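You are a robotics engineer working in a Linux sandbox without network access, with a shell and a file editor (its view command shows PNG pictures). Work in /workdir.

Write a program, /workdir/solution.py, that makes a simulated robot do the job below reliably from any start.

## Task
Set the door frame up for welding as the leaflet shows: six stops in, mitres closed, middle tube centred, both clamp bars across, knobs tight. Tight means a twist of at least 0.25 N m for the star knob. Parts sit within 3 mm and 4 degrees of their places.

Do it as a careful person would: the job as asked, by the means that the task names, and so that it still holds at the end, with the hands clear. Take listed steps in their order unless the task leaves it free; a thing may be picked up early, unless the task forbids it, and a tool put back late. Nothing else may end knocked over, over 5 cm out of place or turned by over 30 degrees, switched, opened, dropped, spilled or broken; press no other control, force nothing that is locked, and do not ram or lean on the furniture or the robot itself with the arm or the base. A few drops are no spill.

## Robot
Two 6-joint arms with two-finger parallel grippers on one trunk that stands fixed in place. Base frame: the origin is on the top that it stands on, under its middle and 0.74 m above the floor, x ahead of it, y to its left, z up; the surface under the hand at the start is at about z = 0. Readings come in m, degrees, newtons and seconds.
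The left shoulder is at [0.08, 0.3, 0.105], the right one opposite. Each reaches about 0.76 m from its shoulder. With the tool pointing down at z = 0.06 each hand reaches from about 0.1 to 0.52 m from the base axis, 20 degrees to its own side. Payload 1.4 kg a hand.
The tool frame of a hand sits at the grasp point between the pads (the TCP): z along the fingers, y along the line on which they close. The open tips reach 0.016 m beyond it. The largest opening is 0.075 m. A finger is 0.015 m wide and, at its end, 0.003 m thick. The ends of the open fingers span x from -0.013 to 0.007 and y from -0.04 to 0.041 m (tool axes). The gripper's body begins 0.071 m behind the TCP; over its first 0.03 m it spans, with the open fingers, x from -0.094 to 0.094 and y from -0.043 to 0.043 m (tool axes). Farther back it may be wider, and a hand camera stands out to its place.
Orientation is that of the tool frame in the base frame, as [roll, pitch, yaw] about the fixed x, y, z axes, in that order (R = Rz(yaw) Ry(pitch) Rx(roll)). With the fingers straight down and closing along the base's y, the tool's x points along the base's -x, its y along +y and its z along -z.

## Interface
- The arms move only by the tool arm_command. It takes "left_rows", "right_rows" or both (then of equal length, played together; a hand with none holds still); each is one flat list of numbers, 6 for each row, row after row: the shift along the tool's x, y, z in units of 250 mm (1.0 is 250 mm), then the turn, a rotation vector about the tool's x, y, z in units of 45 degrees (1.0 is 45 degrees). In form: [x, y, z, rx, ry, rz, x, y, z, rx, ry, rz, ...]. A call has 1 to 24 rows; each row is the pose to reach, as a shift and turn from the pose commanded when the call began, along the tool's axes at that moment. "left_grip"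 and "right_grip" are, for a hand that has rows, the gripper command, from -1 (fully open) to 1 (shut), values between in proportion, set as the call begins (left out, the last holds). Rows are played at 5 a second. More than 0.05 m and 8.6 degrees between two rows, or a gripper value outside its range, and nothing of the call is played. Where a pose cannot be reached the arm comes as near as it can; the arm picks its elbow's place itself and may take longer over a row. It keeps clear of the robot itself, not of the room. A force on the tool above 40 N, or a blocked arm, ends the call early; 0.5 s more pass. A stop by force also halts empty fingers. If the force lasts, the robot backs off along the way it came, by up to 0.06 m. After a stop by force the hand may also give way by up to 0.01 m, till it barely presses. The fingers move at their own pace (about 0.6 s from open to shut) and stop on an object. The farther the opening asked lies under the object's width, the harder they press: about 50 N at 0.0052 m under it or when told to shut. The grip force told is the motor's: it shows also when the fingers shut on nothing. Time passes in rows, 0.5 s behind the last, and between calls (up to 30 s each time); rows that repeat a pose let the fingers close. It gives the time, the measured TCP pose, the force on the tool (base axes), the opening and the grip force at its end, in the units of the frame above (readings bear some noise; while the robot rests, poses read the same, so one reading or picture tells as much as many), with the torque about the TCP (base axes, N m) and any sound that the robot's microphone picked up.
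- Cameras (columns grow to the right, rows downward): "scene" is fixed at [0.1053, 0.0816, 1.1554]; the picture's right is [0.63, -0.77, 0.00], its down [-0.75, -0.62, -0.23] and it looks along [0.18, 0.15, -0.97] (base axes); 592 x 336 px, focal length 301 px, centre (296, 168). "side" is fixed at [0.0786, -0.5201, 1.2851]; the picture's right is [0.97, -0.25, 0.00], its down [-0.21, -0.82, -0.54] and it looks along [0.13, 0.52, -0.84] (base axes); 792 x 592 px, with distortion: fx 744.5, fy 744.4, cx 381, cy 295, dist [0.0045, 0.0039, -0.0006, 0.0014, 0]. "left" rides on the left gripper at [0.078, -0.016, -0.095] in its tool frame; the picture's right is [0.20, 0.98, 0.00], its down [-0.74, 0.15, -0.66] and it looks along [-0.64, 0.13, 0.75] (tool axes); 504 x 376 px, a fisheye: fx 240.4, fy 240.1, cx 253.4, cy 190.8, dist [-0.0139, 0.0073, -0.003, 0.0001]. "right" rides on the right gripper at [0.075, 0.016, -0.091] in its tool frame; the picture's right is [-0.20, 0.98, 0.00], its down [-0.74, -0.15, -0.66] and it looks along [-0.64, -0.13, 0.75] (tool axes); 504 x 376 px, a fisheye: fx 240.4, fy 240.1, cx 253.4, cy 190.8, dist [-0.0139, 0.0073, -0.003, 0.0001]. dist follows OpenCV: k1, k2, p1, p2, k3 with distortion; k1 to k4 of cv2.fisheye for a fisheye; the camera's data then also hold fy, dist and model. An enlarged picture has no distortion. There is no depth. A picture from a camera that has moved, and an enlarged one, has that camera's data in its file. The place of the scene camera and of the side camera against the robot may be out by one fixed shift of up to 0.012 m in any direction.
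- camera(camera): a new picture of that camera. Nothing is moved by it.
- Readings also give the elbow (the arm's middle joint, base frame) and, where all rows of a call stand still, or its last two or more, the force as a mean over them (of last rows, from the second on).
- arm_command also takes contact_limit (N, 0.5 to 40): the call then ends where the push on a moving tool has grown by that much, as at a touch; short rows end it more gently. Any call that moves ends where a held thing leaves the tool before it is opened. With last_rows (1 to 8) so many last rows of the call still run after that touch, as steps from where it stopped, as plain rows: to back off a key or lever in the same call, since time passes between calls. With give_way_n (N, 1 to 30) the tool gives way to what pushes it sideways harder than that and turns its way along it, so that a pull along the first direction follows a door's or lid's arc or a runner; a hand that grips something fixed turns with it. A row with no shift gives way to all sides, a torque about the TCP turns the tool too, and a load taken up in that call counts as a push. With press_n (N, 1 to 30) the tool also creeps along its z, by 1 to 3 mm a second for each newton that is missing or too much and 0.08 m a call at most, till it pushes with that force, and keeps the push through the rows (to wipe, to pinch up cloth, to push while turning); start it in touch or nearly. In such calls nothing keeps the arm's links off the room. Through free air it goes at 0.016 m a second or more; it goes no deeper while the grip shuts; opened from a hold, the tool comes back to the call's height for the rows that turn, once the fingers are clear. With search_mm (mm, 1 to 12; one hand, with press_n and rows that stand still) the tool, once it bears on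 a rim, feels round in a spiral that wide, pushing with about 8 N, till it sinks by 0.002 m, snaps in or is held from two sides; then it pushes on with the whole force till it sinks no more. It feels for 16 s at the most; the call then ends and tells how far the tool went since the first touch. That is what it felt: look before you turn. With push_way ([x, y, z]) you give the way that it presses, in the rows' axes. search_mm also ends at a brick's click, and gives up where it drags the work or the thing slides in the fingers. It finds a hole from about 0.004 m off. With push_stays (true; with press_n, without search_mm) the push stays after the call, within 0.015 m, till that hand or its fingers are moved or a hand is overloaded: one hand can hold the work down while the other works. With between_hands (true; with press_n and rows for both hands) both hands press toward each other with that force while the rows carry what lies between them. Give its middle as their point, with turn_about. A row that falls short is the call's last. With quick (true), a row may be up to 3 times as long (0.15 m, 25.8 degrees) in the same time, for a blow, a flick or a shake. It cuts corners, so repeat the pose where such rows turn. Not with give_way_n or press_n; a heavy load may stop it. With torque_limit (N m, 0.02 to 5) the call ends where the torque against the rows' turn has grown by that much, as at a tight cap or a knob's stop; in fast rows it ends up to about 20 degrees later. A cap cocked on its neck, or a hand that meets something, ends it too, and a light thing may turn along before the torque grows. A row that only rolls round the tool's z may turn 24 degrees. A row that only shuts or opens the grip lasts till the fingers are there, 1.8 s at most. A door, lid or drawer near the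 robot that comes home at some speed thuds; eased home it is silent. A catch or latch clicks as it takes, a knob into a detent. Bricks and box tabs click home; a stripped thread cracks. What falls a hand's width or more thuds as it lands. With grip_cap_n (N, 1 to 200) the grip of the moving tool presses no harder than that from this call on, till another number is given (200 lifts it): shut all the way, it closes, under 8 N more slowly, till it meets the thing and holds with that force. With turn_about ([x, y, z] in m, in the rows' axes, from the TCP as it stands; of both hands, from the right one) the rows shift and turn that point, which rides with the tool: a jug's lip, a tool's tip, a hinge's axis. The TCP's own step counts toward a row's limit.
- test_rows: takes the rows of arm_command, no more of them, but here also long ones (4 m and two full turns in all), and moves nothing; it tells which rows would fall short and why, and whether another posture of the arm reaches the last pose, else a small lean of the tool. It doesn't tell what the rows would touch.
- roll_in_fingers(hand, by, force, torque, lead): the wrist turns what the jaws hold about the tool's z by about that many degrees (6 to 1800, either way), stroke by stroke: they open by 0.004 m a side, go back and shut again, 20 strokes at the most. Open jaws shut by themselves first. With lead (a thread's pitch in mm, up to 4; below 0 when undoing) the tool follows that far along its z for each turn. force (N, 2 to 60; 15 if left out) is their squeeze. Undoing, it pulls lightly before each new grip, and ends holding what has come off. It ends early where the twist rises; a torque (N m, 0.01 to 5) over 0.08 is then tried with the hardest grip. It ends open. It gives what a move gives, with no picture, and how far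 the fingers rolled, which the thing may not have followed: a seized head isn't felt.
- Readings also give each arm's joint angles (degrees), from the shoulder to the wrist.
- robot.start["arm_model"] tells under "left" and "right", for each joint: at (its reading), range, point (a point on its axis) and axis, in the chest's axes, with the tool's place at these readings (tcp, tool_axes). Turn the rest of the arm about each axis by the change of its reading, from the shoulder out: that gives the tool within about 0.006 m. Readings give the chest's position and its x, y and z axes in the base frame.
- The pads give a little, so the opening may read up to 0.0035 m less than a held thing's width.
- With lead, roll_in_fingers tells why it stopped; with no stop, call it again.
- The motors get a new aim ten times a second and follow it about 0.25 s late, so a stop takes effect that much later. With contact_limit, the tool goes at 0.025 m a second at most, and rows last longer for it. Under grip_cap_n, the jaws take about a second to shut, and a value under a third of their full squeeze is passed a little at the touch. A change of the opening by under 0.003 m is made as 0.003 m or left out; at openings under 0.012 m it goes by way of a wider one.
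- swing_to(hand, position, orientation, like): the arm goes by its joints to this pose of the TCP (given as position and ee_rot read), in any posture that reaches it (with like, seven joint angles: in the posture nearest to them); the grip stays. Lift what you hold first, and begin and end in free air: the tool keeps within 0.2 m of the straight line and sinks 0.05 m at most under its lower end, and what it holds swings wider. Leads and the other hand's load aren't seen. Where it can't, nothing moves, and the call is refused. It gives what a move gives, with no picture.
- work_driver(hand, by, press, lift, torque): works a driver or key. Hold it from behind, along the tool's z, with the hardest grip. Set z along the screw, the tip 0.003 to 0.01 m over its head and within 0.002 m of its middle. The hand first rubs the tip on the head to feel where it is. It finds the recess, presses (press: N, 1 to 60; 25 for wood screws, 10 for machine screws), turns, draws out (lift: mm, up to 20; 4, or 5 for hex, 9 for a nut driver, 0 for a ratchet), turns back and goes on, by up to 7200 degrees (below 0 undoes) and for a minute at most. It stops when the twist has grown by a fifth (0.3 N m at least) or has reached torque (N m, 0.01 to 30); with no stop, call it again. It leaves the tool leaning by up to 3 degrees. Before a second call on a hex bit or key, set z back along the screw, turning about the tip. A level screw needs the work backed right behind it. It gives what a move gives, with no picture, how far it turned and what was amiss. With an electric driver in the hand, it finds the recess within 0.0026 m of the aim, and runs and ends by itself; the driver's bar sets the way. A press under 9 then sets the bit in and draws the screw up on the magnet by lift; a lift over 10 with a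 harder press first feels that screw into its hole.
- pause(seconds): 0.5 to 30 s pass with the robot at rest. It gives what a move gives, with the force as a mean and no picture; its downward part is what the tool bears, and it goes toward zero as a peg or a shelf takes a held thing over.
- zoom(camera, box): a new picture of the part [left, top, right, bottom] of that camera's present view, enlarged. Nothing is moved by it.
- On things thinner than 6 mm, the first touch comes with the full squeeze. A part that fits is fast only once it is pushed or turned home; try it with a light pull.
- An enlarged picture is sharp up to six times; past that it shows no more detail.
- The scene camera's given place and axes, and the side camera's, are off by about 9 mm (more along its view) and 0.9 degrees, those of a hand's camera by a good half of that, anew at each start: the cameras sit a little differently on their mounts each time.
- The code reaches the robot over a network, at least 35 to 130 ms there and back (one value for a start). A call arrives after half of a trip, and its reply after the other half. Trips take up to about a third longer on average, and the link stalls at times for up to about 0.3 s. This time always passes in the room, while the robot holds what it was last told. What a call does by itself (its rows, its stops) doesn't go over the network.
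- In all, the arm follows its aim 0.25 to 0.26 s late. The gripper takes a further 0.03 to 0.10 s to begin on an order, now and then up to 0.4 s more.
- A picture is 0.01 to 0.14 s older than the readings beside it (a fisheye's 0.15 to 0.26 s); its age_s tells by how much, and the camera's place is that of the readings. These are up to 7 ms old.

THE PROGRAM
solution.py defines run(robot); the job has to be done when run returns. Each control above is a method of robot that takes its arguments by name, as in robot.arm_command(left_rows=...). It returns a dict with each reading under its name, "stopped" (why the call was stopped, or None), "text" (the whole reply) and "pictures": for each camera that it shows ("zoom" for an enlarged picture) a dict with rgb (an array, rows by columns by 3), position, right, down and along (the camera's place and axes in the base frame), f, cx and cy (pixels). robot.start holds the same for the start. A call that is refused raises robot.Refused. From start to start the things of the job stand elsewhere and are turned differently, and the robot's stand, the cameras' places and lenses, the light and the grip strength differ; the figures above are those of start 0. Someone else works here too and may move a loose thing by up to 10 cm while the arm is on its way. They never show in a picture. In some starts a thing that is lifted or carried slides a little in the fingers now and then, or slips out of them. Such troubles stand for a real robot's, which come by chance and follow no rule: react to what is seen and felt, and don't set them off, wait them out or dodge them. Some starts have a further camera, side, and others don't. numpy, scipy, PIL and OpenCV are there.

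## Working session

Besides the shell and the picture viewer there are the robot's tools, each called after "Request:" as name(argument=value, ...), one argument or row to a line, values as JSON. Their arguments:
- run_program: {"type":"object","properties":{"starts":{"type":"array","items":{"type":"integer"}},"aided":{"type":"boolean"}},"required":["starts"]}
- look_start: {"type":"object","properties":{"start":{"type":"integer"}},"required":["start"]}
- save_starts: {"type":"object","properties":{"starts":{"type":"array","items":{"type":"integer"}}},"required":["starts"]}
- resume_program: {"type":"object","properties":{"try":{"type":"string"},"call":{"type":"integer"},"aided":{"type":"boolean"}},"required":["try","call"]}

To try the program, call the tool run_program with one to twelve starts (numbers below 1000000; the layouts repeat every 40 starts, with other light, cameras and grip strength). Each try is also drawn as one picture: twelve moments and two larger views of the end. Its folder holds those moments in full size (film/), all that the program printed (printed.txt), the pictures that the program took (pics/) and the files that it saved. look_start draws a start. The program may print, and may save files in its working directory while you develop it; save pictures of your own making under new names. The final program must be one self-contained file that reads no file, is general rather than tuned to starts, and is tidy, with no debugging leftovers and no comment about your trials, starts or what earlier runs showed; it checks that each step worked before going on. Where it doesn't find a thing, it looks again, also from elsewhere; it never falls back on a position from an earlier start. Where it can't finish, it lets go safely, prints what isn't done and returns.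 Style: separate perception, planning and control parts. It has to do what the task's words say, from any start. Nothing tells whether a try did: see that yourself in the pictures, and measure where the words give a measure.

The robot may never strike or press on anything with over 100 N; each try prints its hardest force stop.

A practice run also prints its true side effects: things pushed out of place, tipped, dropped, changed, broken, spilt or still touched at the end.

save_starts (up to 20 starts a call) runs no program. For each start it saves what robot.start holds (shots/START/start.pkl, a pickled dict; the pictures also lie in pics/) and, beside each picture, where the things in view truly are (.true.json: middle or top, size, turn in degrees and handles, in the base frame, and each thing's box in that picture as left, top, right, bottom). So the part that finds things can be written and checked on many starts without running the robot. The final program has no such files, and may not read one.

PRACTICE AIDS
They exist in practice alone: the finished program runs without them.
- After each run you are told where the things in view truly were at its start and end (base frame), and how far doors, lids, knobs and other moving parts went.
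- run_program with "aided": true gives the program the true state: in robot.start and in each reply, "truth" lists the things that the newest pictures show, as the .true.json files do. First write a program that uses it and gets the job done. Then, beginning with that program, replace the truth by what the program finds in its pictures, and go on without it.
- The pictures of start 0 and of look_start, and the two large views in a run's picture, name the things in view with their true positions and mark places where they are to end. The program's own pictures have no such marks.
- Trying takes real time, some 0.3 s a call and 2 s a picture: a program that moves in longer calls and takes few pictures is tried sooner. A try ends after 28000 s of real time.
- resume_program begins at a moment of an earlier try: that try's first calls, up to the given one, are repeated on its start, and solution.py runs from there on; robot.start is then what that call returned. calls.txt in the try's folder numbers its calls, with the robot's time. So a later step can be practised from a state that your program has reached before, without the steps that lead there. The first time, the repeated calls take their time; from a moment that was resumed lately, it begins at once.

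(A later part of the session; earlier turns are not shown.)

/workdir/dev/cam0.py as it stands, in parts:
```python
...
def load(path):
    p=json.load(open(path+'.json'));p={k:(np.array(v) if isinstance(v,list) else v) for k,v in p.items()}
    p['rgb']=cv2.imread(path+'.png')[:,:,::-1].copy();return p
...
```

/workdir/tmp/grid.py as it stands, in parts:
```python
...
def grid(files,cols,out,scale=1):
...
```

```bash
cd /workdir && ls -la . src dev tmp runs && wc -l src/*.py
```

```text
.:
total 72
drwxr-xr-x  9 agent agent  4096 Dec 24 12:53 .
drwxr-xr-x 22 root  root   4096 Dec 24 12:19 ..
drwxr-xr-x  2 agent agent  4096 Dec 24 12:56 dev
drwxr-xr-x  2 agent agent  4096 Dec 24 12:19 pics
drwxr-xr-x 14 agent agent  4096 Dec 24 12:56 runs
drwxr-xr-x 42 agent agent  4096 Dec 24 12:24 shots
-rw-r--r--  1 agent agent 29309 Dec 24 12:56 solution.py
drwxr-xr-x  2 agent agent  4096 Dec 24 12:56 src
drwxr-xr-x  3 agent agent  4096 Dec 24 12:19 start0
drwxr-xr-x  2 agent agent  4096 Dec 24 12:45 tmp

dev:
total 56
drwxr-xr-x 2 agent agent 4096 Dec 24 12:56 .
drwxr-xr-x 9 agent agent 4096 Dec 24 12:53 ..
-rw-r--r-- 1 agent agent 1153 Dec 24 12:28 cam0.py
-rw-r--r-- 1 agent agent 1451 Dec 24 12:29 e1.py
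-rw-r--r-- 1 agent agent 1523 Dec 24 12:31 e2.py
-rw-r--r-- 1 agent agent 1215 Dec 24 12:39 e3.py
-rw-r--r-- 1 agent agent  571 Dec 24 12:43 e4.py
-rw-r--r-- 1 agent agent 1429 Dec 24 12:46 e5.py
-rw-r--r-- 1 agent agent 1249 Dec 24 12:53 e6.py
-rw-r--r-- 1 agent agent 3882 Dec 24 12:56 e7.py
-rw-r--r-- 1 agent agent 1889 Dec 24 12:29 x0.py
-rw-r--r-- 1 agent agent 1248 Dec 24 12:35 x1.py
-rw-r--r-- 1 agent agent 4221 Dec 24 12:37 x2.py

runs:
total 56
drwxr-xr-x 14 agent agent 4096 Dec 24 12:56 .
drwxr-xr-x  9 agent agent 4096 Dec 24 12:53 ..
drwxr-xr-x  4 agent agent 4096 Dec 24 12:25 003_start7
drwxr-xr-x  4 agent agent 4096 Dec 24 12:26 004_start7
drwxr-xr-x  3 agent agent 4096 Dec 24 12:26 005_start9
drwxr-xr-x  4 agent agent 4096 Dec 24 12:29 006_start7
drwxr-xr-x  4 agent agent 4096 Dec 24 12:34 007_start1
drwxr-xr-x  4 agent agent 4096 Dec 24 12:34 007_start2
drwxr-xr-x  4 agent agent 4096 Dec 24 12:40 008_start7
drwxr-xr-x  4 agent agent 4096 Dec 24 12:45 009_start7
drwxr-xr-x  4 agent agent 4096 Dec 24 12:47 010_start7
drwxr-xr-x  4 agent agent 4096 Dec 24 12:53 011_start7
drwxr-xr-x  4 agent agent 4096 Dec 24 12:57 012_start1
drwxr-xr-x  4 agent agent 4096 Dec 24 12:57 012_start28

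src:
total 40
drwxr-xr-x 2 agent agent 4096 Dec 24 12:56 .
drwxr-xr-x 9 agent agent 4096 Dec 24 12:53 ..
-rw-r--r-- 1 agent agent 2944 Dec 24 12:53 00_head.py
-rw-r--r-- 1 agent agent  535 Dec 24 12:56 10_things.py
-rw-r--r-- 1 agent agent 3537 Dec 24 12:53 20_kin.py
-rw-r--r-- 1 agent agent 3227 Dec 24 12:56 30_view.py
-rw-r--r-- 1 agent agent 7396 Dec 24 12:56 32_plate.py
-rw-r--r-- 1 agent agent 7788 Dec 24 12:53 50_control.py

tmp:
total 18348
drwxr-xr-x 2 agent agent    4096 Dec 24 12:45 .
drwxr-xr-x 9 agent agent    4096 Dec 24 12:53 ..
-rw-r--r-- 1 agent agent   25413 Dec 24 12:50 a.png
-rw-r--r-- 1 agent agent 3109492 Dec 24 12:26 b.png
-rw-r--r-- 1 agent agent  153174 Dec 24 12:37 cal1.pkl
-rw-r--r-- 1 agent agent  154894 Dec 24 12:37 cal2.pkl
-rw-r--r-- 1 agent agent    2049 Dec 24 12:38 fit.py
-rw-r--r-- 1 agent agent     759 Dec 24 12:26 grid.py
-rw-r--r-- 1 agent agent  155711 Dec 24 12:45 hyst.pkl
-rw-r--r-- 1 agent agent 3749075 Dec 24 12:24 m0.png
-rw-r--r-- 1 agent agent 3749036 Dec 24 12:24 m1.png
-rw-r--r-- 1 agent agent     985 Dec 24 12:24 mont.py
-rw-r--r-- 1 agent agent     460 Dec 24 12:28 o.py
-rw-r--r-- 1 agent agent 3789379 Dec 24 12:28 o0.png
-rw-r--r-- 1 agent agent 3787505 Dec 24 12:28 o1.png
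-rw-r--r-- 1 agent agent     768 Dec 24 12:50 t.py
-rw-r--r-- 1 agent agent     942 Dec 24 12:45 t2.py
-rw-r--r-- 1 agent agent     505 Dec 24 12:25 tr.py
-rw-r--r-- 1 agent agent   50781 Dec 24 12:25 truth.txt
   94 src/00_head.py
   12 src/10_things.py
   77 src/20_kin.py
   73 src/30_view.py
  151 src/32_plate.py
  159 src/50_control.py
  566 total
```

```bash
cd /workdir && cat src/*.py
```

```text
"""Sets a door frame up on a welding plate: stops, frame tubes, middle tube, clamp bars, knobs.

Lengths are in metres, joint angles in degrees, poses are 4 x 4 matrices in the base frame.
The parts of this file: geometry, models of the things and of the robot, perception,
planning, control, and the job that puts them to use.
"""
import itertools

import cv2
import numpy as np
from scipy.spatial.transform import Rotation

MM = 0.001
X, Y, Z = np.eye(3)


class Trouble(Exception):
    """A step did not work; the job looks again and tries anew."""


# ======================================================================================
# Geometry
# ======================================================================================

def pose(position=(0, 0, 0), rotation=np.eye(3)):
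    """Pose, or stack of poses, from positions and rotation matrices."""
    position = np.asarray(position, float)
    out = np.zeros(np.broadcast_shapes(position.shape[:-1], rotation.shape[:-2]) + (4, 4))
    out[..., :3, :3], out[..., :3, 3], out[..., 3, 3] = rotation, position, 1
    return out


def turn(axis, degrees):
    """Pose, or stack of poses, that turns about a unit axis through the origin."""
    angle = np.radians(np.asarray(degrees, float))[..., None, None]
    cross = np.cross(np.eye(3), axis)
    return pose(rotation=np.eye(3) + np.sin(angle) * cross + (1 - np.cos(angle)) * cross @ cross)


def inverse(T):
    back = np.swapaxes(T[..., :3, :3], -1, -2)
    return pose(-(back @ T[..., :3, 3:])[..., 0], back)


def apply(T, points):
    """Points (n x 3) carried by a pose, or by each of a stack of poses."""
    return points @ np.swapaxes(T[..., :3, :3], -1, -2) + T[..., None, :3, 3]


def small_move(step):
    """Pose from a shift and a rotation vector in radians."""
    return pose(step[:3], cv2.Rodrigues(np.array(step[3:6], float))[0])


def as_step(T):
    """Shift and rotation vector of a pose, or of a stack of poses."""
    return np.concatenate([T[..., :3, 3], Rotation.from_matrix(T[..., :3, :3]).as_rotvec()], -1)


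def raised(T, height):
    return pose(np.multiply.outer(height, Z)) @ T


def norm(vectors):
    return np.linalg.norm(vectors, axis=-1)


def unit(vectors):
    return vectors / (norm(vectors)[..., None] + 1e-12)


def heading(vector):
    return np.degrees(np.arctan2(vector[..., 1], vector[..., 0]))


def angle_between(a, b):
    return np.degrees(np.arccos(np.clip((unit(a) * unit(b)).sum(-1), -1, 1)))


def ring(radius, count=32):
    angle = np.arange(count) * 2 * np.pi / count
    return radius * np.stack([np.cos(angle), np.sin(angle)], 1)


def at_height(outline, z):
    outline = np.asarray(outline, float)
    return np.concatenate([outline, np.full(outline.shape[:-1] + (1,), z)], -1)


def lattice(*ranges):
    """All combinations of the given values, one to a row."""
    return np.stack(np.meshgrid(*ranges, indexing='ij'), -1).reshape(-1, len(ranges)).astype(float)


# ======================================================================================
# Models of the things
# ======================================================================================

# The plate's frame lies in the middle of its top: x from row 1 to row 4, y from column F to A.
PLATE_TOP = 0.026
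PITCH = 0.05
HOLE_RADIUS, HOLE_CHAMFER = 8.15 * MM, 1.0 * MM
HOLE_NAMES = [column + row for column in 'ABCDEF' for row in '1234']
HOLES = at_height(lattice(2.5 - np.arange(6), np.arange(4) - 1.5)[:, ::-1] * PITCH, 0)


# ======================================================================================
# Model of the robot
# ======================================================================================

HANDS = {'left': -1, 'right': 1}            # the arms are mirror images
SHOULDER_OUT, SHOULDER_UP = 0.02, 0.105
UPPER_ARM, FOREARM, WRIST = 0.26403, 0.25224, 0.074
ELBOW_BEND = 13.762
WRIST_TO_TCP = np.array([0.044, 0, 0.1663])
JOINT_MIN = np.array([-148, -88, 2, -88, 2, -118.0])
JOINT_MAX = np.array([173, 118, 175, 88, 178, 118.0])
PARKED = np.array([-135, 20, 75, 75, 90, 0.0])
TOOL_DOWN = turn(Y, 180)
FULL_OPENING = 0.075
FINGER_TIP = 0.016
# Height along the tool's z, the finger's back edge in x and its thickness there.
FINGER_PROFILE = np.array([[16, -7, 3], [0, -21, 5.5], [-13, -33, 8], [-30, -51, 15],
                           [-42, -66, 21], [-55, -98, 27], [-70, -98, 30]]) * MM
FINGER_FRONT = 0.007


def arm_foot(hand):
    return np.array([0.06, -0.3 * HANDS[hand], 0])


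def arm_points(hand, q):
    """Shoulder, elbow, wrist and wrist roll joint for joint angles q."""
    azimuth = np.radians(HANDS[hand] * q[..., 0])
    out = np.stack([np.cos(azimuth), np.sin(azimuth), 0 * azimuth], -1)
    points = [arm_foot(hand) + SHOULDER_OUT * out + SHOULDER_UP * Z]
    pitches = np.radians(np.cumsum(q[..., 1:4], -1) - [0, ELBOW_BEND, 0])
    for i, length in enumerate((UPPER_ARM, FOREARM, WRIST)):
        pitch = pitches[..., i, None]
        points.append(points[-1] + length * (np.sin(pitch) * out + np.cos(pitch) * Z))
    return points


def tool_pose(hand, q):
    side = HANDS[hand]
    axes = (turn(Z, side * q[..., 0]) @ turn(Y, q[..., 1:4].sum(-1))
            @ turn(X, side * (q[..., 4] - 90)) @ turn(Z, side * q[..., 5]))
    return pose(arm_points(hand, q)[-1]) @ axes @ pose(WRIST_TO_TCP)


def joint_angles(hand, T):
    """Joint angles with the elbow up for tool poses T; not a number where out of reach."""
    side = HANDS[hand]
    wrist = T[..., :3, 3] - T[..., :3, :3] @ WRIST_TO_TCP - arm_foot(hand) - SHOULDER_UP * Z
    azimuth = heading(wrist)
    M = turn(Z, -azimuth) @ T
    pitch = np.arctan2(M[..., 0, 2], M[..., 2, 2]) % (2 * np.pi)
    out = norm(wrist[..., :2]) - SHOULDER_OUT - WRIST * np.sin(pitch)
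    up = wrist[..., 2] - WRIST * np.cos(pitch)
    cosine = (out ** 2 + up ** 2 - UPPER_ARM ** 2 - FOREARM ** 2) / (2 * UPPER_ARM * FOREARM)
    bend = np.arccos(np.where(abs(cosine) < 1, cosine, np.nan))
    shoulder = np.degrees(np.arctan2(out, up) - np.arctan2(FOREARM * np.sin(bend), UPPER_ARM + FOREARM * cosine))
    elbow = np.degrees(bend) + ELBOW_BEND
    sideways = np.degrees(np.arcsin(np.clip(M[..., 1, 2], -1, 1)))
    roll = np.degrees(np.arctan2(M[..., 1, 0], M[..., 1, 1]))
    return np.stack([side * azimuth, shoulder, elbow, np.degrees(pitch) - shoulder - elbow,
                     90 - side * sideways, side * roll], -1)


def joint_room(q):
    """Degrees left to the nearest joint limit or to the stretched elbow; negative if out of reach."""
    low = np.maximum(JOINT_MIN, [-180, -30, ELBOW_BEND + 14, -180, 0, -180])
    return np.nan_to_num(np.minimum(q - low, JOINT_MAX - q).min(-1), nan=-99)


def jacobian(hand, q, point):
    """Shift (m) and turn (degrees) of a point that rides with the tool, per degree of each joint."""
    T = tool_pose(hand, q)
    moved = tool_pose(hand, q + 0.01 * np.eye(6)) @ inverse(T)
    shift = apply(moved, point[None])[:, 0] - point
    return np.concatenate([shift, np.degrees(as_step(moved)[:, 3:])], 1).T / 0.01


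# ======================================================================================
# Perception
# ======================================================================================

class View:
    """A picture with its camera. The pose's x is the picture's right, y its down, z its view."""

    def __init__(self, picture, camera=None):
        self.picture, self.rgb = picture, picture['rgb']
        axes = np.stack([picture['right'], picture['down'], picture['along']], 1)
        self.given = pose(picture['position'], Rotation.from_matrix(axes).as_matrix())
        self.camera = self.given if camera is None else camera
        self.focal = np.array([picture['f'], picture.get('fy', picture['f'])])
        self.centre = np.array([picture['cx'], picture['cy']]) - 0.5
        self.size = np.array(self.rgb.shape[1::-1])
        self.fisheye = picture['dist'] if picture.get('model') == 'fisheye' else None

    @property
    def eye(self):
        return self.camera[:3, 3]

    def _bend(self, angle):
        return np.polyval(np.r_[self.fisheye[::-1], 1], angle ** 2)

    def pixels(self, points):
        local = (points - self.eye) @ self.camera[:3, :3]
        if self.fisheye is None:
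            flat = local[..., :2] / np.maximum(local[..., 2:], 1e-3)
        else:
            angle = np.arctan2(norm(local[..., :2]), local[..., 2])
            flat = unit(local[..., :2]) * (angle * self._bend(angle))[..., None]
        return self.centre + self.focal * flat

    def rays(self, pixels):
        flat = (np.asarray(pixels, float) - self.centre) / self.focal
        if self.fisheye is None:
            return unit(at_height(flat, 1)) @ self.camera[:3, :3].T
        angle = norm(flat)
        for _ in range(3):
            angle = norm(flat) / self._bend(angle)
        local = np.concatenate([unit(flat) * np.sin(angle)[..., None], np.cos(angle)[..., None]], -1)
        return local @ self.camera[:3, :3].T

    def on_level(self, pixels, z):
        """Where the pixels' rays meet the level z."""
        rays = self.rays(pixels)
        return self.eye + rays * ((z - self.eye[2]) / np.minimum(rays[..., 2:], -1e-3))

    def shows(self, pixels, border=2):
        return ((pixels >= border) & (pixels <= self.size - 1 - border)).all(-1)

    def pixel_size(self, points):
        return norm(points - self.eye) / self.focal[0]


def sample(image, pixels):
    """Image values at pixels (rows x columns x 2)."""
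    pixels = pixels.astype(np.float32)
    return cv2.remap(image, pixels[..., 0], pixels[..., 1], cv2.INTER_LINEAR, borderMode=cv2.BORDER_REPLICATE)


def robust_solve(residuals, count, prior, scale, rounds=6):
    """Gauss-Newton fit of count unknowns that plays down residuals over scale; prior holds each one's spread."""
    x, prior = np.zeros(count), np.asarray(prior, float)
    for index in range(rounds):
        r = residuals(x)
        if index < 3:
            J = np.stack([(residuals(x + step) - r) for step in np.diag(prior * 1e-3)], 1) * 1e3
        weight = 1 / (1 + (r / (scale * (4 if index == 0 else 1))) ** 2)
        x = x - prior * np.linalg.solve(J.T @ (J * weight[:, None]) + np.eye(count), J.T @ (weight * r) + x / prior)
    return x, residuals(x)


# ---- the plate

def dark_spots(view, z):
    """Pixels at the middles of dark round spots that have the size of a plate hole on the level z."""
    light = cv2.GaussianBlur(view.rgb.max(2).astype(np.float32), (0, 0), 0.8)
    span = int(0.03 * view.focal[0] / max(view.eye[2] - z, 0.1)) | 1
    around = cv2.morphologyEx(light, cv2.MORPH_CLOSE, np.ones((span, span), np.uint8))
    outlines, _ = cv2.findContours((light < 0.5 * around).astype(np.uint8), cv2.RETR_LIST, cv2.CHAIN_APPROX_NONE)
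    spots = []
    for outline in (o[:, 0] for o in outlines if len(o) >= 10):
        points = view.on_level(outline, z)
        middle = (points.min(0) + points.max(0)) / 2
        radius = norm(points - middle)
        if 4.5 * MM < radius.mean() < 11 * MM and radius.std() < 0.17 * radius.mean() and view.shows(outline).all():
            spots.append(view.pixels(middle))
    return np.array(spots).reshape(-1, 2)


def nearest_holes(points, plate):
    distance = norm(points[:, None, :2] - apply(plate, HOLES)[:, :2])
    return distance.argmin(1), distance.min(1)


def find_plate(view):
    """The plate's pose from its grid of holes in a picture of the whole top, or None."""
    points = view.on_level(dark_spots(view, PLATE_TOP), PLATE_TOP)
    gaps = points[:, None] - points
    best, found = 13, None
    for i, j in np.argwhere(abs(norm(gaps) - PITCH) < 2.5 * MM)[::3]:
        local = apply(inverse(pose(points[i]) @ turn(Z, heading(gaps[i, j]))), points)[:, :2] / PITCH
        on_grid = (norm(local - local.round()) < 0.2) & (norm(local) < 6)
        if on_grid.sum() <= best:
            continue
        for quarter, hole in itertools.product((0, 90), HOLES):
            yaw = (heading(gaps[i, j]) + quarter + 90) % 180 - 90
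            plate = pose(points[i]) @ turn(Z, yaw) @ pose(-hole)
            count = (nearest_holes(points[on_grid], plate)[1] < 8 * MM).sum()
            if count > best:
                best, found = count, plate
    if found is None:
        return None
    holes, distance = nearest_holes(points, found)
    near = distance < 8 * MM

    def moved(x):
        return found @ small_move([x[0], x[1], 0, 0, 0, x[2]])

    x, _ = robust_solve(lambda x: (apply(moved(x), HOLES[holes[near]]) - points[near]).ravel() / MM, 3, [0.1] * 3, 2)
    return moved(x)


def match_holes(view, plate):
    """Turns and shifts a hand camera that may be several degrees out until the holes it sees fit the plate."""
    spots, start = dark_spots(view, PLATE_TOP), view.camera
    points = view.on_level(spots, PLATE_TOP)
    near = nearest_holes(points, plate)[1] < 0.04
    spots, points, holes = spots[near], points[near], apply(plate, HOLES)
    best, found = 7, None
    for seed in np.argsort(norm(points - view.eye))[:3]:
        for hole in holes[norm(holes - points[seed]) < 0.055]:
            camera = view.camera = pose(hole - points[seed]) @ start
            for reach, tolerance in ((0.08, 0.016), (0.13, 0.012), (0.5, 0.008), (0.5, 0.004)):
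                seen = view.on_level(spots, PLATE_TOP)
                index, distance = nearest_holes(seen, plate)
                good = (distance < tolerance) & (norm(seen - hole) < reach)

                def misses(x):
                    view.camera = camera @ small_move(x)
                    return (view.pixels(holes[index[good]]) - spots[good]).ravel()

                robust_solve(misses, 6, [0.01] * 3 + [0.06] * 3, 3, rounds=3)
                camera = view.camera
            score = good.sum() - 20 * norm(camera[:3, 3] - start[:3, 3])
            if score > best:
                best, found = score, camera
    view.camera = start if found is None else found
    return found is not None


def hole_rims(view, plate):
    """Pixels on the dark rims of the holes that are in plain sight, and the hole of each."""
    light = cv2.GaussianBlur(view.rgb.mean(2).astype(np.float32), (0, 0), 0.6)
    spokes, radii = at_height(ring(1, 20), 0), np.linspace(4 * MM, 12.5 * MM, 35)
    local = HOLES[:, None, None] + spokes[:, None] * radii[:, None] - HOLE_CHAMFER * Z
    pixels = view.pixels(apply(plate, local.reshape(-1, 3))).reshape(-1, len(radii), 2)
    profile = sample(light, pixels)
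    inside, outside = profile[:, :4].mean(1), profile[:, -4:].mean(1)
    level = inside + 0.3 * (outside - inside)
    beyond = np.maximum((profile > level[:, None]).argmax(1), 1)
    rows = np.arange(len(profile))
    low, high = profile[rows, beyond - 1], profile[rows, beyond]
    share = np.clip((level - low) / (high - low + 1e-6), 0, 1)[:, None]
    rims = pixels[rows, beyond - 1] * (1 - share) + pixels[rows, beyond] * share
    hole = rows // len(spokes)
    good = (outside > 2 * inside + 8) & view.shows(pixels).all(1)
    plain = np.bincount(hole, good) >= 0.65 * len(spokes)
    plain &= angle_between(view.eye - apply(plate, HOLES), Z) < 68
    good &= plain[hole]
    return rims[good], hole[good]


def align_on_plate(view, plate, shift=4 * MM, swing=0.8):
    """Corrects a view's camera, good to about a quarter hole, by the holes' rims. Returns how many holes took part."""
    for _ in range(2):
        rims, hole = hole_rims(view, plate)
        if len(set(hole)) < 3:
            return 0
        start, middles = view.camera, apply(plate, HOLES)[hole]
        size = view.pixel_size(middles)

        def misses(x):
            view.camera = start @ small_move(x)
            inner = norm((view.on_level(rims, PLATE_TOP - HOLE_CHAMFER) - middles)[:, :2]) - HOLE_RADIUS
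            outer = norm((view.on_level(rims, PLATE_TOP) - middles)[:, :2]) - HOLE_RADIUS - HOLE_CHAMFER
            return (np.maximum(inner, outer) / size - x[6]) / 0.5

        _, left = robust_solve(misses, 7, [shift] * 3 + [np.radians(swing)] * 3 + [1], 0.6, rounds=8)
    view.rim_fit = (len(set(hole)), np.median(abs(left)) * 0.5, _[6])
    return int((np.bincount(hole, abs(left) < 1.5) >= 10).sum())


def calibrate(arms, sightings, plate):
    """Fits the joints' zeros, the hand cameras' mounts and the plate's pose to what the hands saw of it.

    A sighting holds the hand, its joint angles before calibration, the camera's mount as given,
    and the camera's pose in the plate's frame.
    """
    zero_spread, mount_spread = [1.2, 0.5, 0.5, 2, 2.5, 2.5], [4 * MM] * 3 + [np.radians(0.4)] * 3
    groups = [[np.array(column) for column in zip(*(s[1:] for s in sightings if s[0] == arm.hand))] for arm in arms]

    def unpack(x):
        return plate @ small_move([x[0], x[1], 0, 0, 0, x[2]]), x[3:].reshape(-1, 2, 6)

    def misses(x):
        moved, settings = unpack(x)
        out = []
        for arm, (q, mount, seen), (zero, offset) in zip(arms, groups, settings):
            tool = tool_pose(arm.hand, q + zero)
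            error = inverse(tool) @ moved @ seen @ inverse(mount @ small_move(offset)) @ pose(0.05 * Z)
            out.append((as_step(pose(-0.05 * Z) @ error) / np.repeat([0.7 * MM, np.radians(0.17)], 3)).ravel())
        return np.concatenate(out)

    spread = [0.03, 0.03, 0.03] + (zero_spread + mount_spread) * len(arms)
    x, left = robust_solve(misses, len(spread), spread, 2.5, rounds=10)
    plate, settings = unpack(x)
    for arm, (_, mount, _), (zero, offset) in zip(arms, groups, settings):
        arm.zero = zero
        arm.mount = mount[0] @ small_move(as_step(inverse(mount[0]) @ mount).mean(0)) @ small_move(offset)
    return plate, np.median(abs(left))


# ======================================================================================
# Control
# ======================================================================================

class Arm:
    """Drives one arm by its joints and makes up for their friction, backlash and zero errors.

    A joint trails its command by a lag that depends on the way it last moved, and the link
    trails the motor by the backlash. Joint angles in and out of this class are the true ones.
    """
    LAG = np.array([[-0.42, -1.25, -1.40, -1.35, -1.0, -0.75], [0.42, 1.15, 0.90, 1.30, 1.0, 0.75]])
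    BACKLASH = np.array([0.21, 0.06, 0.02, 0.12, 0.14, 0.07])
    BREAKAWAY = np.array([0.25, 0.35, 0.30, 0.35, 0.30, 0.25])   # what a pulse needs beyond the lag
    REST = 0.75                                                 # share of the lag kept at rest
    ROW_SHIFT, ROW_TURN = 0.042, np.radians(7.8)

    def __init__(self, robot, hand):
        self.robot, self.hand = robot, hand
        self.zero = np.zeros(6)             # true minus read joint angles
        self.mount = None                   # the camera in the tool frame
        self.lag = self.LAG.copy()
        self.breakaway = np.tile(self.BREAKAWAY, (2, 1))
        self.way = np.ones(6)
        self.opening = FULL_OPENING
        self._take(robot.start)
        self.command = None

    # ---- state

    def _take(self, reply):
        rotation = Rotation.from_euler('xyz', reply[self.hand + '_ee_rot'], degrees=True).as_matrix()
        self.read_pose = pose(reply[self.hand + '_position'], rotation)
        self.read = joint_angles(self.hand, self.read_pose)
        if not np.isfinite(self.read).all():
            self.read = np.delete(np.array(reply[self.hand + '_joint angles'], float), 2)
        self.width = reply[self.hand + '_width']
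        self.force = np.array(reply[self.hand + '_force'])
        self.reply = reply

    @property
    def q(self):
        return self.read + self.zero - self.BACKLASH * self.way

    @property
    def tool(self):
        return tool_pose(self.hand, self.q)

    def _load(self, q):
        """How the friction scales with the posture: the shoulder's grows with the reach."""
        scale = np.ones(6)
        scale[1] = 0.5 + 0.66 * np.sin(np.radians(q[1])) + 0.35 * np.sin(np.radians(q[1] + q[2] - ELBOW_BEND))
        return np.maximum(scale, 0.5)

    def _lag(self, q, way):
        return np.where(way > 0, self.lag[1], self.lag[0]) * self._load(q)

    def _command_for(self, q, way, share=1.0):
        return q - self.zero + self.BACKLASH * way + share * self._lag(q, way)

    # ---- calls

    def anchor(self):
        """Gives the arm an absolute command, from which the relative rows count. Needs free air."""
        q = np.clip(self.read, JOINT_MIN + 1, JOINT_MAX - 1)
        T = tool_pose(self.hand, q)
        self._take(self.robot.swing_to(
            hand=self.hand, position=T[:3, 3].tolist(), like=np.insert(q, 2, 0).tolist(),
            orientation=Rotation.from_matrix(T[:3, :3]).as_euler('xyz', degrees=True).tolist()))
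        self.command = q

    def _play(self, commands, **options):
        """Plays joint commands as rows, split where a row or a call would be too long."""
        joints = [self.command]
        for q in np.clip(commands, JOINT_MIN + 0.3, JOINT_MAX - 0.3):
            for count in itertools.count(1):
                between = np.linspace(joints[-1], q, count + 1)
                T = tool_pose(self.hand, between)
                steps = as_step(inverse(T[:-1]) @ T[1:])
                if norm(steps[:, :3]).max() < self.ROW_SHIFT and norm(steps[:, 3:]).max() < self.ROW_TURN:
                    break
            joints += list(between[1:])
        joints = np.array(joints[1:])
        for batch in np.array_split(joints, -(-len(joints) // 18)):
            steps = as_step(inverse(tool_pose(self.hand, self.command)) @ tool_pose(self.hand, batch))
            rows = steps / np.repeat([0.25, np.pi / 4], 3)
            self._take(self.robot.arm_command(**{self.hand + '_rows': rows.ravel().tolist()}, **options))
            self.command = batch[-1]
            if self.reply['stopped']:
                self.command = self.read.copy()
                raise Stopped(self.reply['stopped'])

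    # ---- moves

    def follow(self, path, free=True):
        """Moves through joint angles; in free air the joints' lags are learnt from the outcome."""
        last, command, commands = self.q, self.command, []
        for q in path:
            moving = abs(q - last) > 0.08
            self.way = np.where(moving, np.sign(q - last), self.way)
            if not commands:
                commands.append(np.where(moving, self._command_for(last, self.way, self.REST), command))
            command = np.where(moving, self._command_for(q, self.way), command)
            commands.append(command)
            travel, last = abs(q - last), np.where(moving, q, last)
        self._play(commands + [command])
        if free:
            seen = (self.command - self.read) / self._load(self.read)
            for joint in np.flatnonzero(travel > 0.6):
                side = int(self.way[joint] > 0)
                usual = self.LAG[side, joint]
                self.lag[side, joint] += 0.3 * (np.clip(seen[joint], usual - 0.8, usual + 0.8) - self.lag[side, joint])

    def nudge(self, change):
        """Moves joints by fractions of a degree: a short pulse breaks each loose, friction stops it."""
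        before, moving = self.q, change != 0
        self.way = np.where(moving, np.sign(change), self.way)
        side, joints = (self.way > 0).astype(int), np.arange(6)
        rest = np.where(moving, self._command_for(before, self.way, self.REST), self.command)
        pulse = self._command_for(before + 1.2 * change, self.way) + self.way * self.breakaway[side, joints]
        after = self._command_for(before + change, self.way, self.REST)
        self._play([rest, np.where(moving, pulse, rest), np.where(moving, after, rest)])
        short = (change - (self.q - before)) * self.way
        self.breakaway[side, joints] += moving * np.clip(0.6 * short, -0.15, 0.15)
        self.breakaway = np.clip(self.breakaway, -0.3, 1.2)

    def settle(self, target, point=None, shift=0.5 * MM, lean=0.5, spin=0.3, rounds=14):
        """Brings the tool to a pose, judged at a point that rides with it. Tells whether it got there."""
        point = target[:3, 3] if point is None else point
        scale = np.array([shift, shift, 2 * shift, lean, lean, spin])
        for _ in range(rounds):
            wanted = target @ inverse(self.tool)
            here = apply(inverse(wanted), point[None])[0]
            error = np.r_[point - here, np.degrees(as_step(wanted)[3:])] / scale
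            if max(norm(error[:2]), abs(error[2]), norm(error[3:5]), abs(error[5])) < 1:
                return True
            self.nudge(fewest_joints(jacobian(self.hand, self.q, here) / scale[:, None], error))
        return False

    def set_opening(self, opening, rows=3, **options):
        self.opening = float(np.clip(opening, 0, FULL_OPENING))
        self._play([self.command] * rows, **{self.hand + '_grip': 1 - 2 * self.opening / FULL_OPENING}, **options)


class Stopped(Trouble):
    """The robot ended a move early."""


def fewest_joints(J, error):
    """Joint changes that take most of an error away, using no more joints than pays."""
    best = (np.inf, None)
    for used in itertools.product((False, True), repeat=6):
        part = J * used
        change = np.linalg.solve(part.T @ part + 0.5 * np.eye(6), part.T @ error)
        cost = ((error - part @ change) ** 2).sum() + 0.25 * sum(used) + 0.5 * change @ change
        if any(used) and cost < best[0]:
            best = (cost, change)
    return best[1]
```

```bash
cd /workdir && cat dev/e7.py && cat dev/cam0.py && cat tmp/grid.py
```

```text
def zoom(robot,cam,view,points,pad=0):
    px=view.pixels(points);lo=np.clip(px.min(0)-pad,0,view.size-8);hi=np.clip(px.max(0)+pad,lo+8,view.size)
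    return robot.zoom(camera=cam,box=[*map(float,lo),*map(float,hi)])['pictures']['zoom']
def mosaic(robot,cam,k=3):
    base=View(robot.camera(camera=cam)['pictures'][cam]);w,h=base.size
    big=cv2.resize(base.rgb,None,fx=k,fy=k,interpolation=cv2.INTER_CUBIC);tiles=[]
    for i,j in itertools.product(range(k),repeat=2):
        tiles.append(robot.zoom(camera=cam,box=[float(v) for v in(w*i/k,h*j/k,w*(i+1)/k,h*(j+1)/k)])['pictures']['zoom'])
    return base.picture,tiles
def run(robot):
    import pickle
    out=open('o.txt','w');np.set_printoptions(linewidth=200,suppress=True,precision=2)
    arms=[Arm(robot,h) for h in HANDS];D=dict(truth=robot.start['truth'],close=[],cal=[])
    for a in arms:
        a.anchor();q=a.q.copy();q[1:]=PARKED[1:];a.follow([q,PARKED])
    D['scene']=mosaic(robot,'scene')
    r=robot.camera(camera='side');D['side']=r['pictures']['side'];D['truth2']=r['truth']
    base=View(D['scene'][0])
    plate=find_plate(View(zoom(robot,'scene',base,at_height([[.2,-.45],[.5,.45],[.2,.45],[.5,-.45]],.02))))
    print(plate[:3,3],heading(plate[:3,0]),file=out)
    S=[];rng=np.random.default_rng(0)
    for a in arms:
        h=a.hand;eye=View(robot.start['pictures'][h]);M=inverse(pose(robot.start[h+'_position'],Rotation.from_euler('xyz',robot.start[h+'_ee_rot'],degrees=True).as_matrix()))@eye.given
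        n=4000
        q=np.stack([rng.uniform(-40,70,n),rng.uniform(0,55,n),rng.uniform(40,110,n),rng.uniform(35,84,n),rng.uniform(62,118,n),rng.uniform(-100,100,n)],1)
        T=tool_pose(h,q);C=T@M;aim=plate[:3,3]-C[:,:3,3]
        good=(T[:,2,3]>.115)&(T[:,2,3]<.2)&(T[:,0,3]<.45)&(T[:,0,3]>.2)&(angle_between(T[:,:3,2],-Z)<35)&(angle_between(aim,(C@turn(X,15))[:,:3,2])<24)
        d=norm(aim);good&=d<max(.27,np.sort(d[good])[min(good.sum()-1,25)])
        q=q[good];pick=[0]
        for i in range(9): pick.append(norm((q[:,None]-q[pick])/[1,1,1,1,.7,2]).min(1).argmax())
        q=q[pick];q=q[np.argsort(q[:,5])]
        u=PARKED.copy();u[0]=0;a.follow([u])
        for k in q:
            a.follow([k]);eye.camera=a.read_pose@M
            p=zoom(robot,h,eye,apply(plate,HOLES),12);v=View(p)
            m=match_holes(v,plate);c=align_on_plate(v,plate,.02,5) if m else 0
            D['cal'].append((h,a.q,inverse(a.read_pose)@v.given,p))
            print(h,k,m,c,np.array(getattr(v,'rim_fit',0)),file=out)
            if c>=8:S.append((h,a.q,inverse(a.read_pose)@v.given,inverse(plate)@v.camera))
        a.follow([u,PARKED]);a.eye=eye;a.M=M
    plate,e=calibrate(arms,S,plate);D['plate']=plate
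    print(plate[:3,3]*1e3,heading(plate[:3,0]),e,[(a.zero,(a.mount-a.M)[:3,3]*1e3) for a in arms],file=out)
    things={(t['name'],tuple(t['centre'])):t for t in D['truth']+D['truth2'] if 'leaflet' not in t['name']}
    for a in arms:
        h=a.hand;u=PARKED.copy();u[0]=0;a.follow([u])
        for t in sorted(things.values(),key=lambda t:t['centre'][1]):
            c=np.array(t['centre'])
            if (c[1]>0)!=(h=='left'):continue
            az=heading(c-arm_foot(h))
            T=np.array([pose([c[0],c[1],.085])@turn(Z,az)@turn(Y,-l)@turn(Z,y)@TOOL_DOWN for l in(0,15,30,40) for y in rng.uniform(-90,90,6)])
            q=joint_angles(h,T);g=joint_room(q)>3
            if not g.any() or norm((c-arm_foot(h))[:2])<.17:continue
            q=q[g][0];v=u.copy();v[0]=q[0];v[5]=q[5];w=u.copy();w[0]=a.q[0];w[5]=a.q[5]
            a.follow([w,v,q]);a.eye.camera=a.tool@a.mount
            R=max(t['size'])/2+.02
            p=zoom(robot,h,a.eye,c+at_height(ring(R,12),0))
            D['close'].append(dict(h=h,t=t,tool=a.tool,cam=a.eye.camera,pic=p,wide=robot.camera(camera=h)['pictures'][h]))
        w=u.copy();w[0]=a.q[0];a.follow([w,PARKED])
    pickle.dump(D,open('d.pkl','wb'))
import numpy as np, cv2, pickle, json
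def project(p,X):
    d=np.asarray(X,float)-np.asarray(p['position'])
    x,y,z=d@np.asarray(p['right']),d@np.asarray(p['down']),d@np.asarray(p['along'])
    f=p['f'];fy=p.get('fy',f);m=p.get('model')
    if m=='fisheye':
        r=np.hypot(x,y)+1e-12;t=np.arctan2(r,z);k=p['dist']
        td=t*(1+k[0]*t**2+k[1]*t**4+k[2]*t**6+k[3]*t**8)
        a,b=x/r*td,y/r*td
    else:
        a,b=x/z,y/z
        if m:
            k=p['dist'];r2=a*a+b*b;s=1+k[0]*r2+k[1]*r2**2+k[4]*r2**3
            a,b=a*s+2*k[2]*a*b+k[3]*(r2+2*a*a),b*s+k[2]*(r2+2*b*b)+2*k[3]*a*b
    return np.stack([p['cx']+f*a,p['cy']+fy*b],-1)
def ortho(p,z,x0,x1,y0,y1,res):
    X,Y=np.meshgrid(np.arange(x1,x0,-res),np.arange(y1,y0,-res),indexing='ij')
    uv=project(p,np.stack([X,Y,X*0+z],-1)).astype(np.float32)
    return cv2.remap(p['rgb'],uv[...,0]-.5,uv[...,1]-.5,cv2.INTER_CUBIC)
def load(path):
    p=json.load(open(path+'.json'));p={k:(np.array(v) if isinstance(v,list) else v) for k,v in p.items()}
    p['rgb']=cv2.imread(path+'.png')[:,:,::-1].copy();return p
def start(s): return pickle.load(open(f'/workdir/shots/{s}/start.pkl','rb'))
import cv2,sys,numpy as np
def grid(files,cols,out,scale=1):
    ims=[cv2.imread(f) if isinstance(f,str) else f for f in files]
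    h=max(i.shape[0] for i in ims);w=max(i.shape[1] for i in ims)
    o=[]
    for f,i in zip(files,ims):
        c=np.zeros((h,w,3),np.uint8);c[:i.shape[0],:i.shape[1]]=i
        if isinstance(f,str): cv2.putText(c,f.split('/')[-1][:-4],(3,14),0,0.5,(0,0,255),1)
        o.append(c)
    while len(o)%cols:o.append(o[0]*0)
    M=np.vstack([np.hstack(o[i:i+cols]) for i in range(0,len(o),cols)])
    if scale!=1: M=cv2.resize(M,None,fx=scale,fy=scale,interpolation=cv2.INTER_AREA if scale<1 else cv2.INTER_CUBIC)
    cv2.imwrite(out,M)
if __name__=='__main__':
    grid(sys.argv[4:],int(sys.argv[2]),sys.argv[1],float(sys.argv[3]))
```

```bash
cd /workdir && cat runs/012_start1/o.txt runs/012_start28/o.txt && cat > tmp/v1.py <<'EOF'
import sys,pickle,cv2,numpy as np
sys.path.insert(0,'tmp')
from grid import grid
D=pickle.load(open(sys.argv[1],'rb'))
print(D['truth'][0])
for c in D['close']: print(c['h'],c['t']['name'],c['t']['centre'],c['pic']['f'])
grid([c['pic']['rgb'][:,:,::-1] for c in D['close']],5,'tmp/a.png',0.75)
grid([t['rgb'][:,:,::-1] for t in D['scene'][1]][::1],3,'tmp/b.png',1)
EOF
python3 tmp/v1.py runs/012_start1/d.pkl
```

```text
[0.34 0.04 0.03] -1.1357611962079373
left [ 36.7   21.38  78.82  67.67  69.37 -97.8 ] True 21 [21.    0.18 -0.47]
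left [ 52.35   3.97 106.41  52.11 110.81 -93.83] True 21 [21.    0.15 -0.41]
left [ 55.98  33.1   57.92  79.85 101.33 -90.86] True 22 [22.    0.12 -0.34]
left [ 33.89  33.96  59.21  79.55  67.48 -48.09] True 19 [19.    0.16 -0.47]
left [ 64.86  20.4   83.21  68.96 103.52 -39.08] True 16 [16.    0.12 -0.43]
left [ 33.56   3.18 100.87  55.13  88.19  -8.68] True 22 [22.    0.18 -0.59]
left [ 47.69  42.88  46.7   83.79 103.06   0.52] True 20 [20.    0.18 -0.42]
left [ 60.4   24.9   74.2   73.99 104.04  45.63] True 24 [24.    0.19 -0.86]
left [14.74 11.19 94.86 77.3  66.78 46.84] True 22 [22.    0.13 -0.36]
left [42.76 13.8  93.24 58.48 84.24 69.95] True 19 [19.    0.19 -0.73]
right [ 59.57  18.51  86.98  53.31  83.53 -97.01] True 21 [21.    0.18 -0.41]
right [ 64.35  19.84  83.41  62.53 116.03 -52.38] True 23 [23.    0.19 -0.6 ]
right [ 51.62   3.23 104.15  41.6   92.57  -9.  ] True 23 [23.    0.2  -0.79]
right [ 57.14  23.95  67.5   78.39 115.32   7.39] True 21 [21.    0.16 -0.61]
right [49.72 35.3  53.13 78.57 95.47 29.62] True 23 [23.    0.19 -0.52]
right [ 57.88   8.72  94.48  53.79 112.9   48.7 ] True 24 [24.    0.17 -0.71]
right [25.22 21.86 88.53 52.9  64.59 62.94] True 23 [23.    0.15 -0.35]
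right [49.77 11.84 98.14 43.34 86.97 68.65] True 20 [20.    0.18 -0.7 ]
right [37.31 23.88 71.4  68.   86.81 81.25] True 23 [23.    0.13 -0.31]
right [26.58 34.94 59.2  81.9  64.32 99.1 ] True 22 [22.    0.12 -0.33]
[356.97  48.64  26.  ] -0.5782557973256041 1.4278943121498862 [(array([ 1.11,  0.77, -0.08, -1.91,  2.52, -3.02]), array([-1.59, -2.13, -8.11])), (array([-0.21,  0.91, -0.22, -0.78,  1.6 ,  1.14]), array([-1.73, -1.29, -5.61]))]
[ 0.35 -0.28  0.03] -0.43714810270201465
left [ 60.91  40.36  42.88  82.15 102.25 -90.86] True 17 [17.    0.14 -0.52]
left [ 54.84   8.92  99.57  37.7   87.24 -59.37] True 11 [11.    0.2  -0.77]
left [ 67.27  18.11  77.42  64.03 102.81 -53.79] True 19 [19.    0.15 -0.56]
left [ 54.95  17.53  88.22  51.89  63.44 -26.26] True 8 [ 8.    0.14 -0.68]
left [ 69.83  36.41  43.12  67.99  97.92 -19.96] True 23 [23.    0.19 -0.52]
left [46.58 24.   67.34 68.91 70.7   7.76] True 20 [20.    0.16 -0.63]
left [50.4  40.37 41.97 81.7  67.25 25.92] True 21 [21.    0.15 -0.51]
left [64.61 26.19 66.09 69.92 92.47 30.08] True 16 [16.    0.19 -0.71]
left [69.89 40.41 44.32 69.66 95.28 83.78] True 22 [22.    0.17 -0.64]
left [44.82 46.24 43.18 62.78 67.84 85.8 ] True 23 [23.    0.09 -0.24]
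right [-14.29   9.98  90.29  82.93  70.82 -82.24] True 22 [22.    0.18 -0.5 ]
right [ 26.48   8.97  99.99  74.79 106.36 -72.09] True 16 [16.    0.13 -0.17]
right [  2.77   5.22  86.39  74.38  89.53 -31.39] True 20 [20.    0.14 -0.27]
right [-28.73   7.71  95.16  79.27  62.82 -28.84] True 23 [23.    0.15 -0.47]
right [ 20.12  18.    82.92  78.78 116.16 -16.48] True 21 [21.    0.09 -0.17]
right [ 36.4    0.32 105.43  72.11 114.03  28.82] True 18 [18.    0.13 -0.41]
right [ 2.43  0.36 87.71 83.93 98.4  40.21] True 19 [19.   0.1 -0.2]
right [-20.25   8.47  91.92  73.31  64.06  62.41] True 23 [23.    0.1  -0.19]
right [ 13.2   21.08  77.88  82.06 112.6   74.35] True 17 [17.    0.12 -0.33]
right [  9.78   2.63 102.25  74.92  87.5   91.89] True 16 [16.    0.13 -0.32]
[ 331.12 -258.79   26.  ] -0.5741524028266324 1.6969219588089774 [(array([ 1.02,  1.53,  0.4 ,  1.74, -0.37, -0.11]), array([-7.  , -0.25, -1.58])), (array([-0.56,  1.37,  0.45,  2.37,  1.15, -0.14]), array([-0.76,  6.69, -3.64]))]
{'name': 'round stop', 'centre': [0.183, -0.385, 0.021], 'size': [0.024, 0.024, 0.041], 'yaw': 55.0, 'tilt': 0, 'foot_top_z': [0.0, 0.041]}
left round stop [0.182, 0.116, 0.021] 1045.7
left short frame tube [0.33, 0.32, 0.01] 470.1
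left long frame tube [0.392, 0.377, 0.01] 263.6
left long frame tube [0.467, 0.415, 0.01] 250.8
left middle tube [0.227, 0.479, 0.01] 665.2
right round stop [0.376, -0.376, 0.021] 1034.0
right star knob [0.446, -0.348, 0.015] 1060.1
right star knob [0.518, -0.343, 0.015] 981.1
right clamp bar [0.43, -0.257, 0.006] 473.7
right clamp bar [0.454, -0.161, 0.006] 483.1
right round stop [0.316, -0.148, 0.012] 1082.6
```

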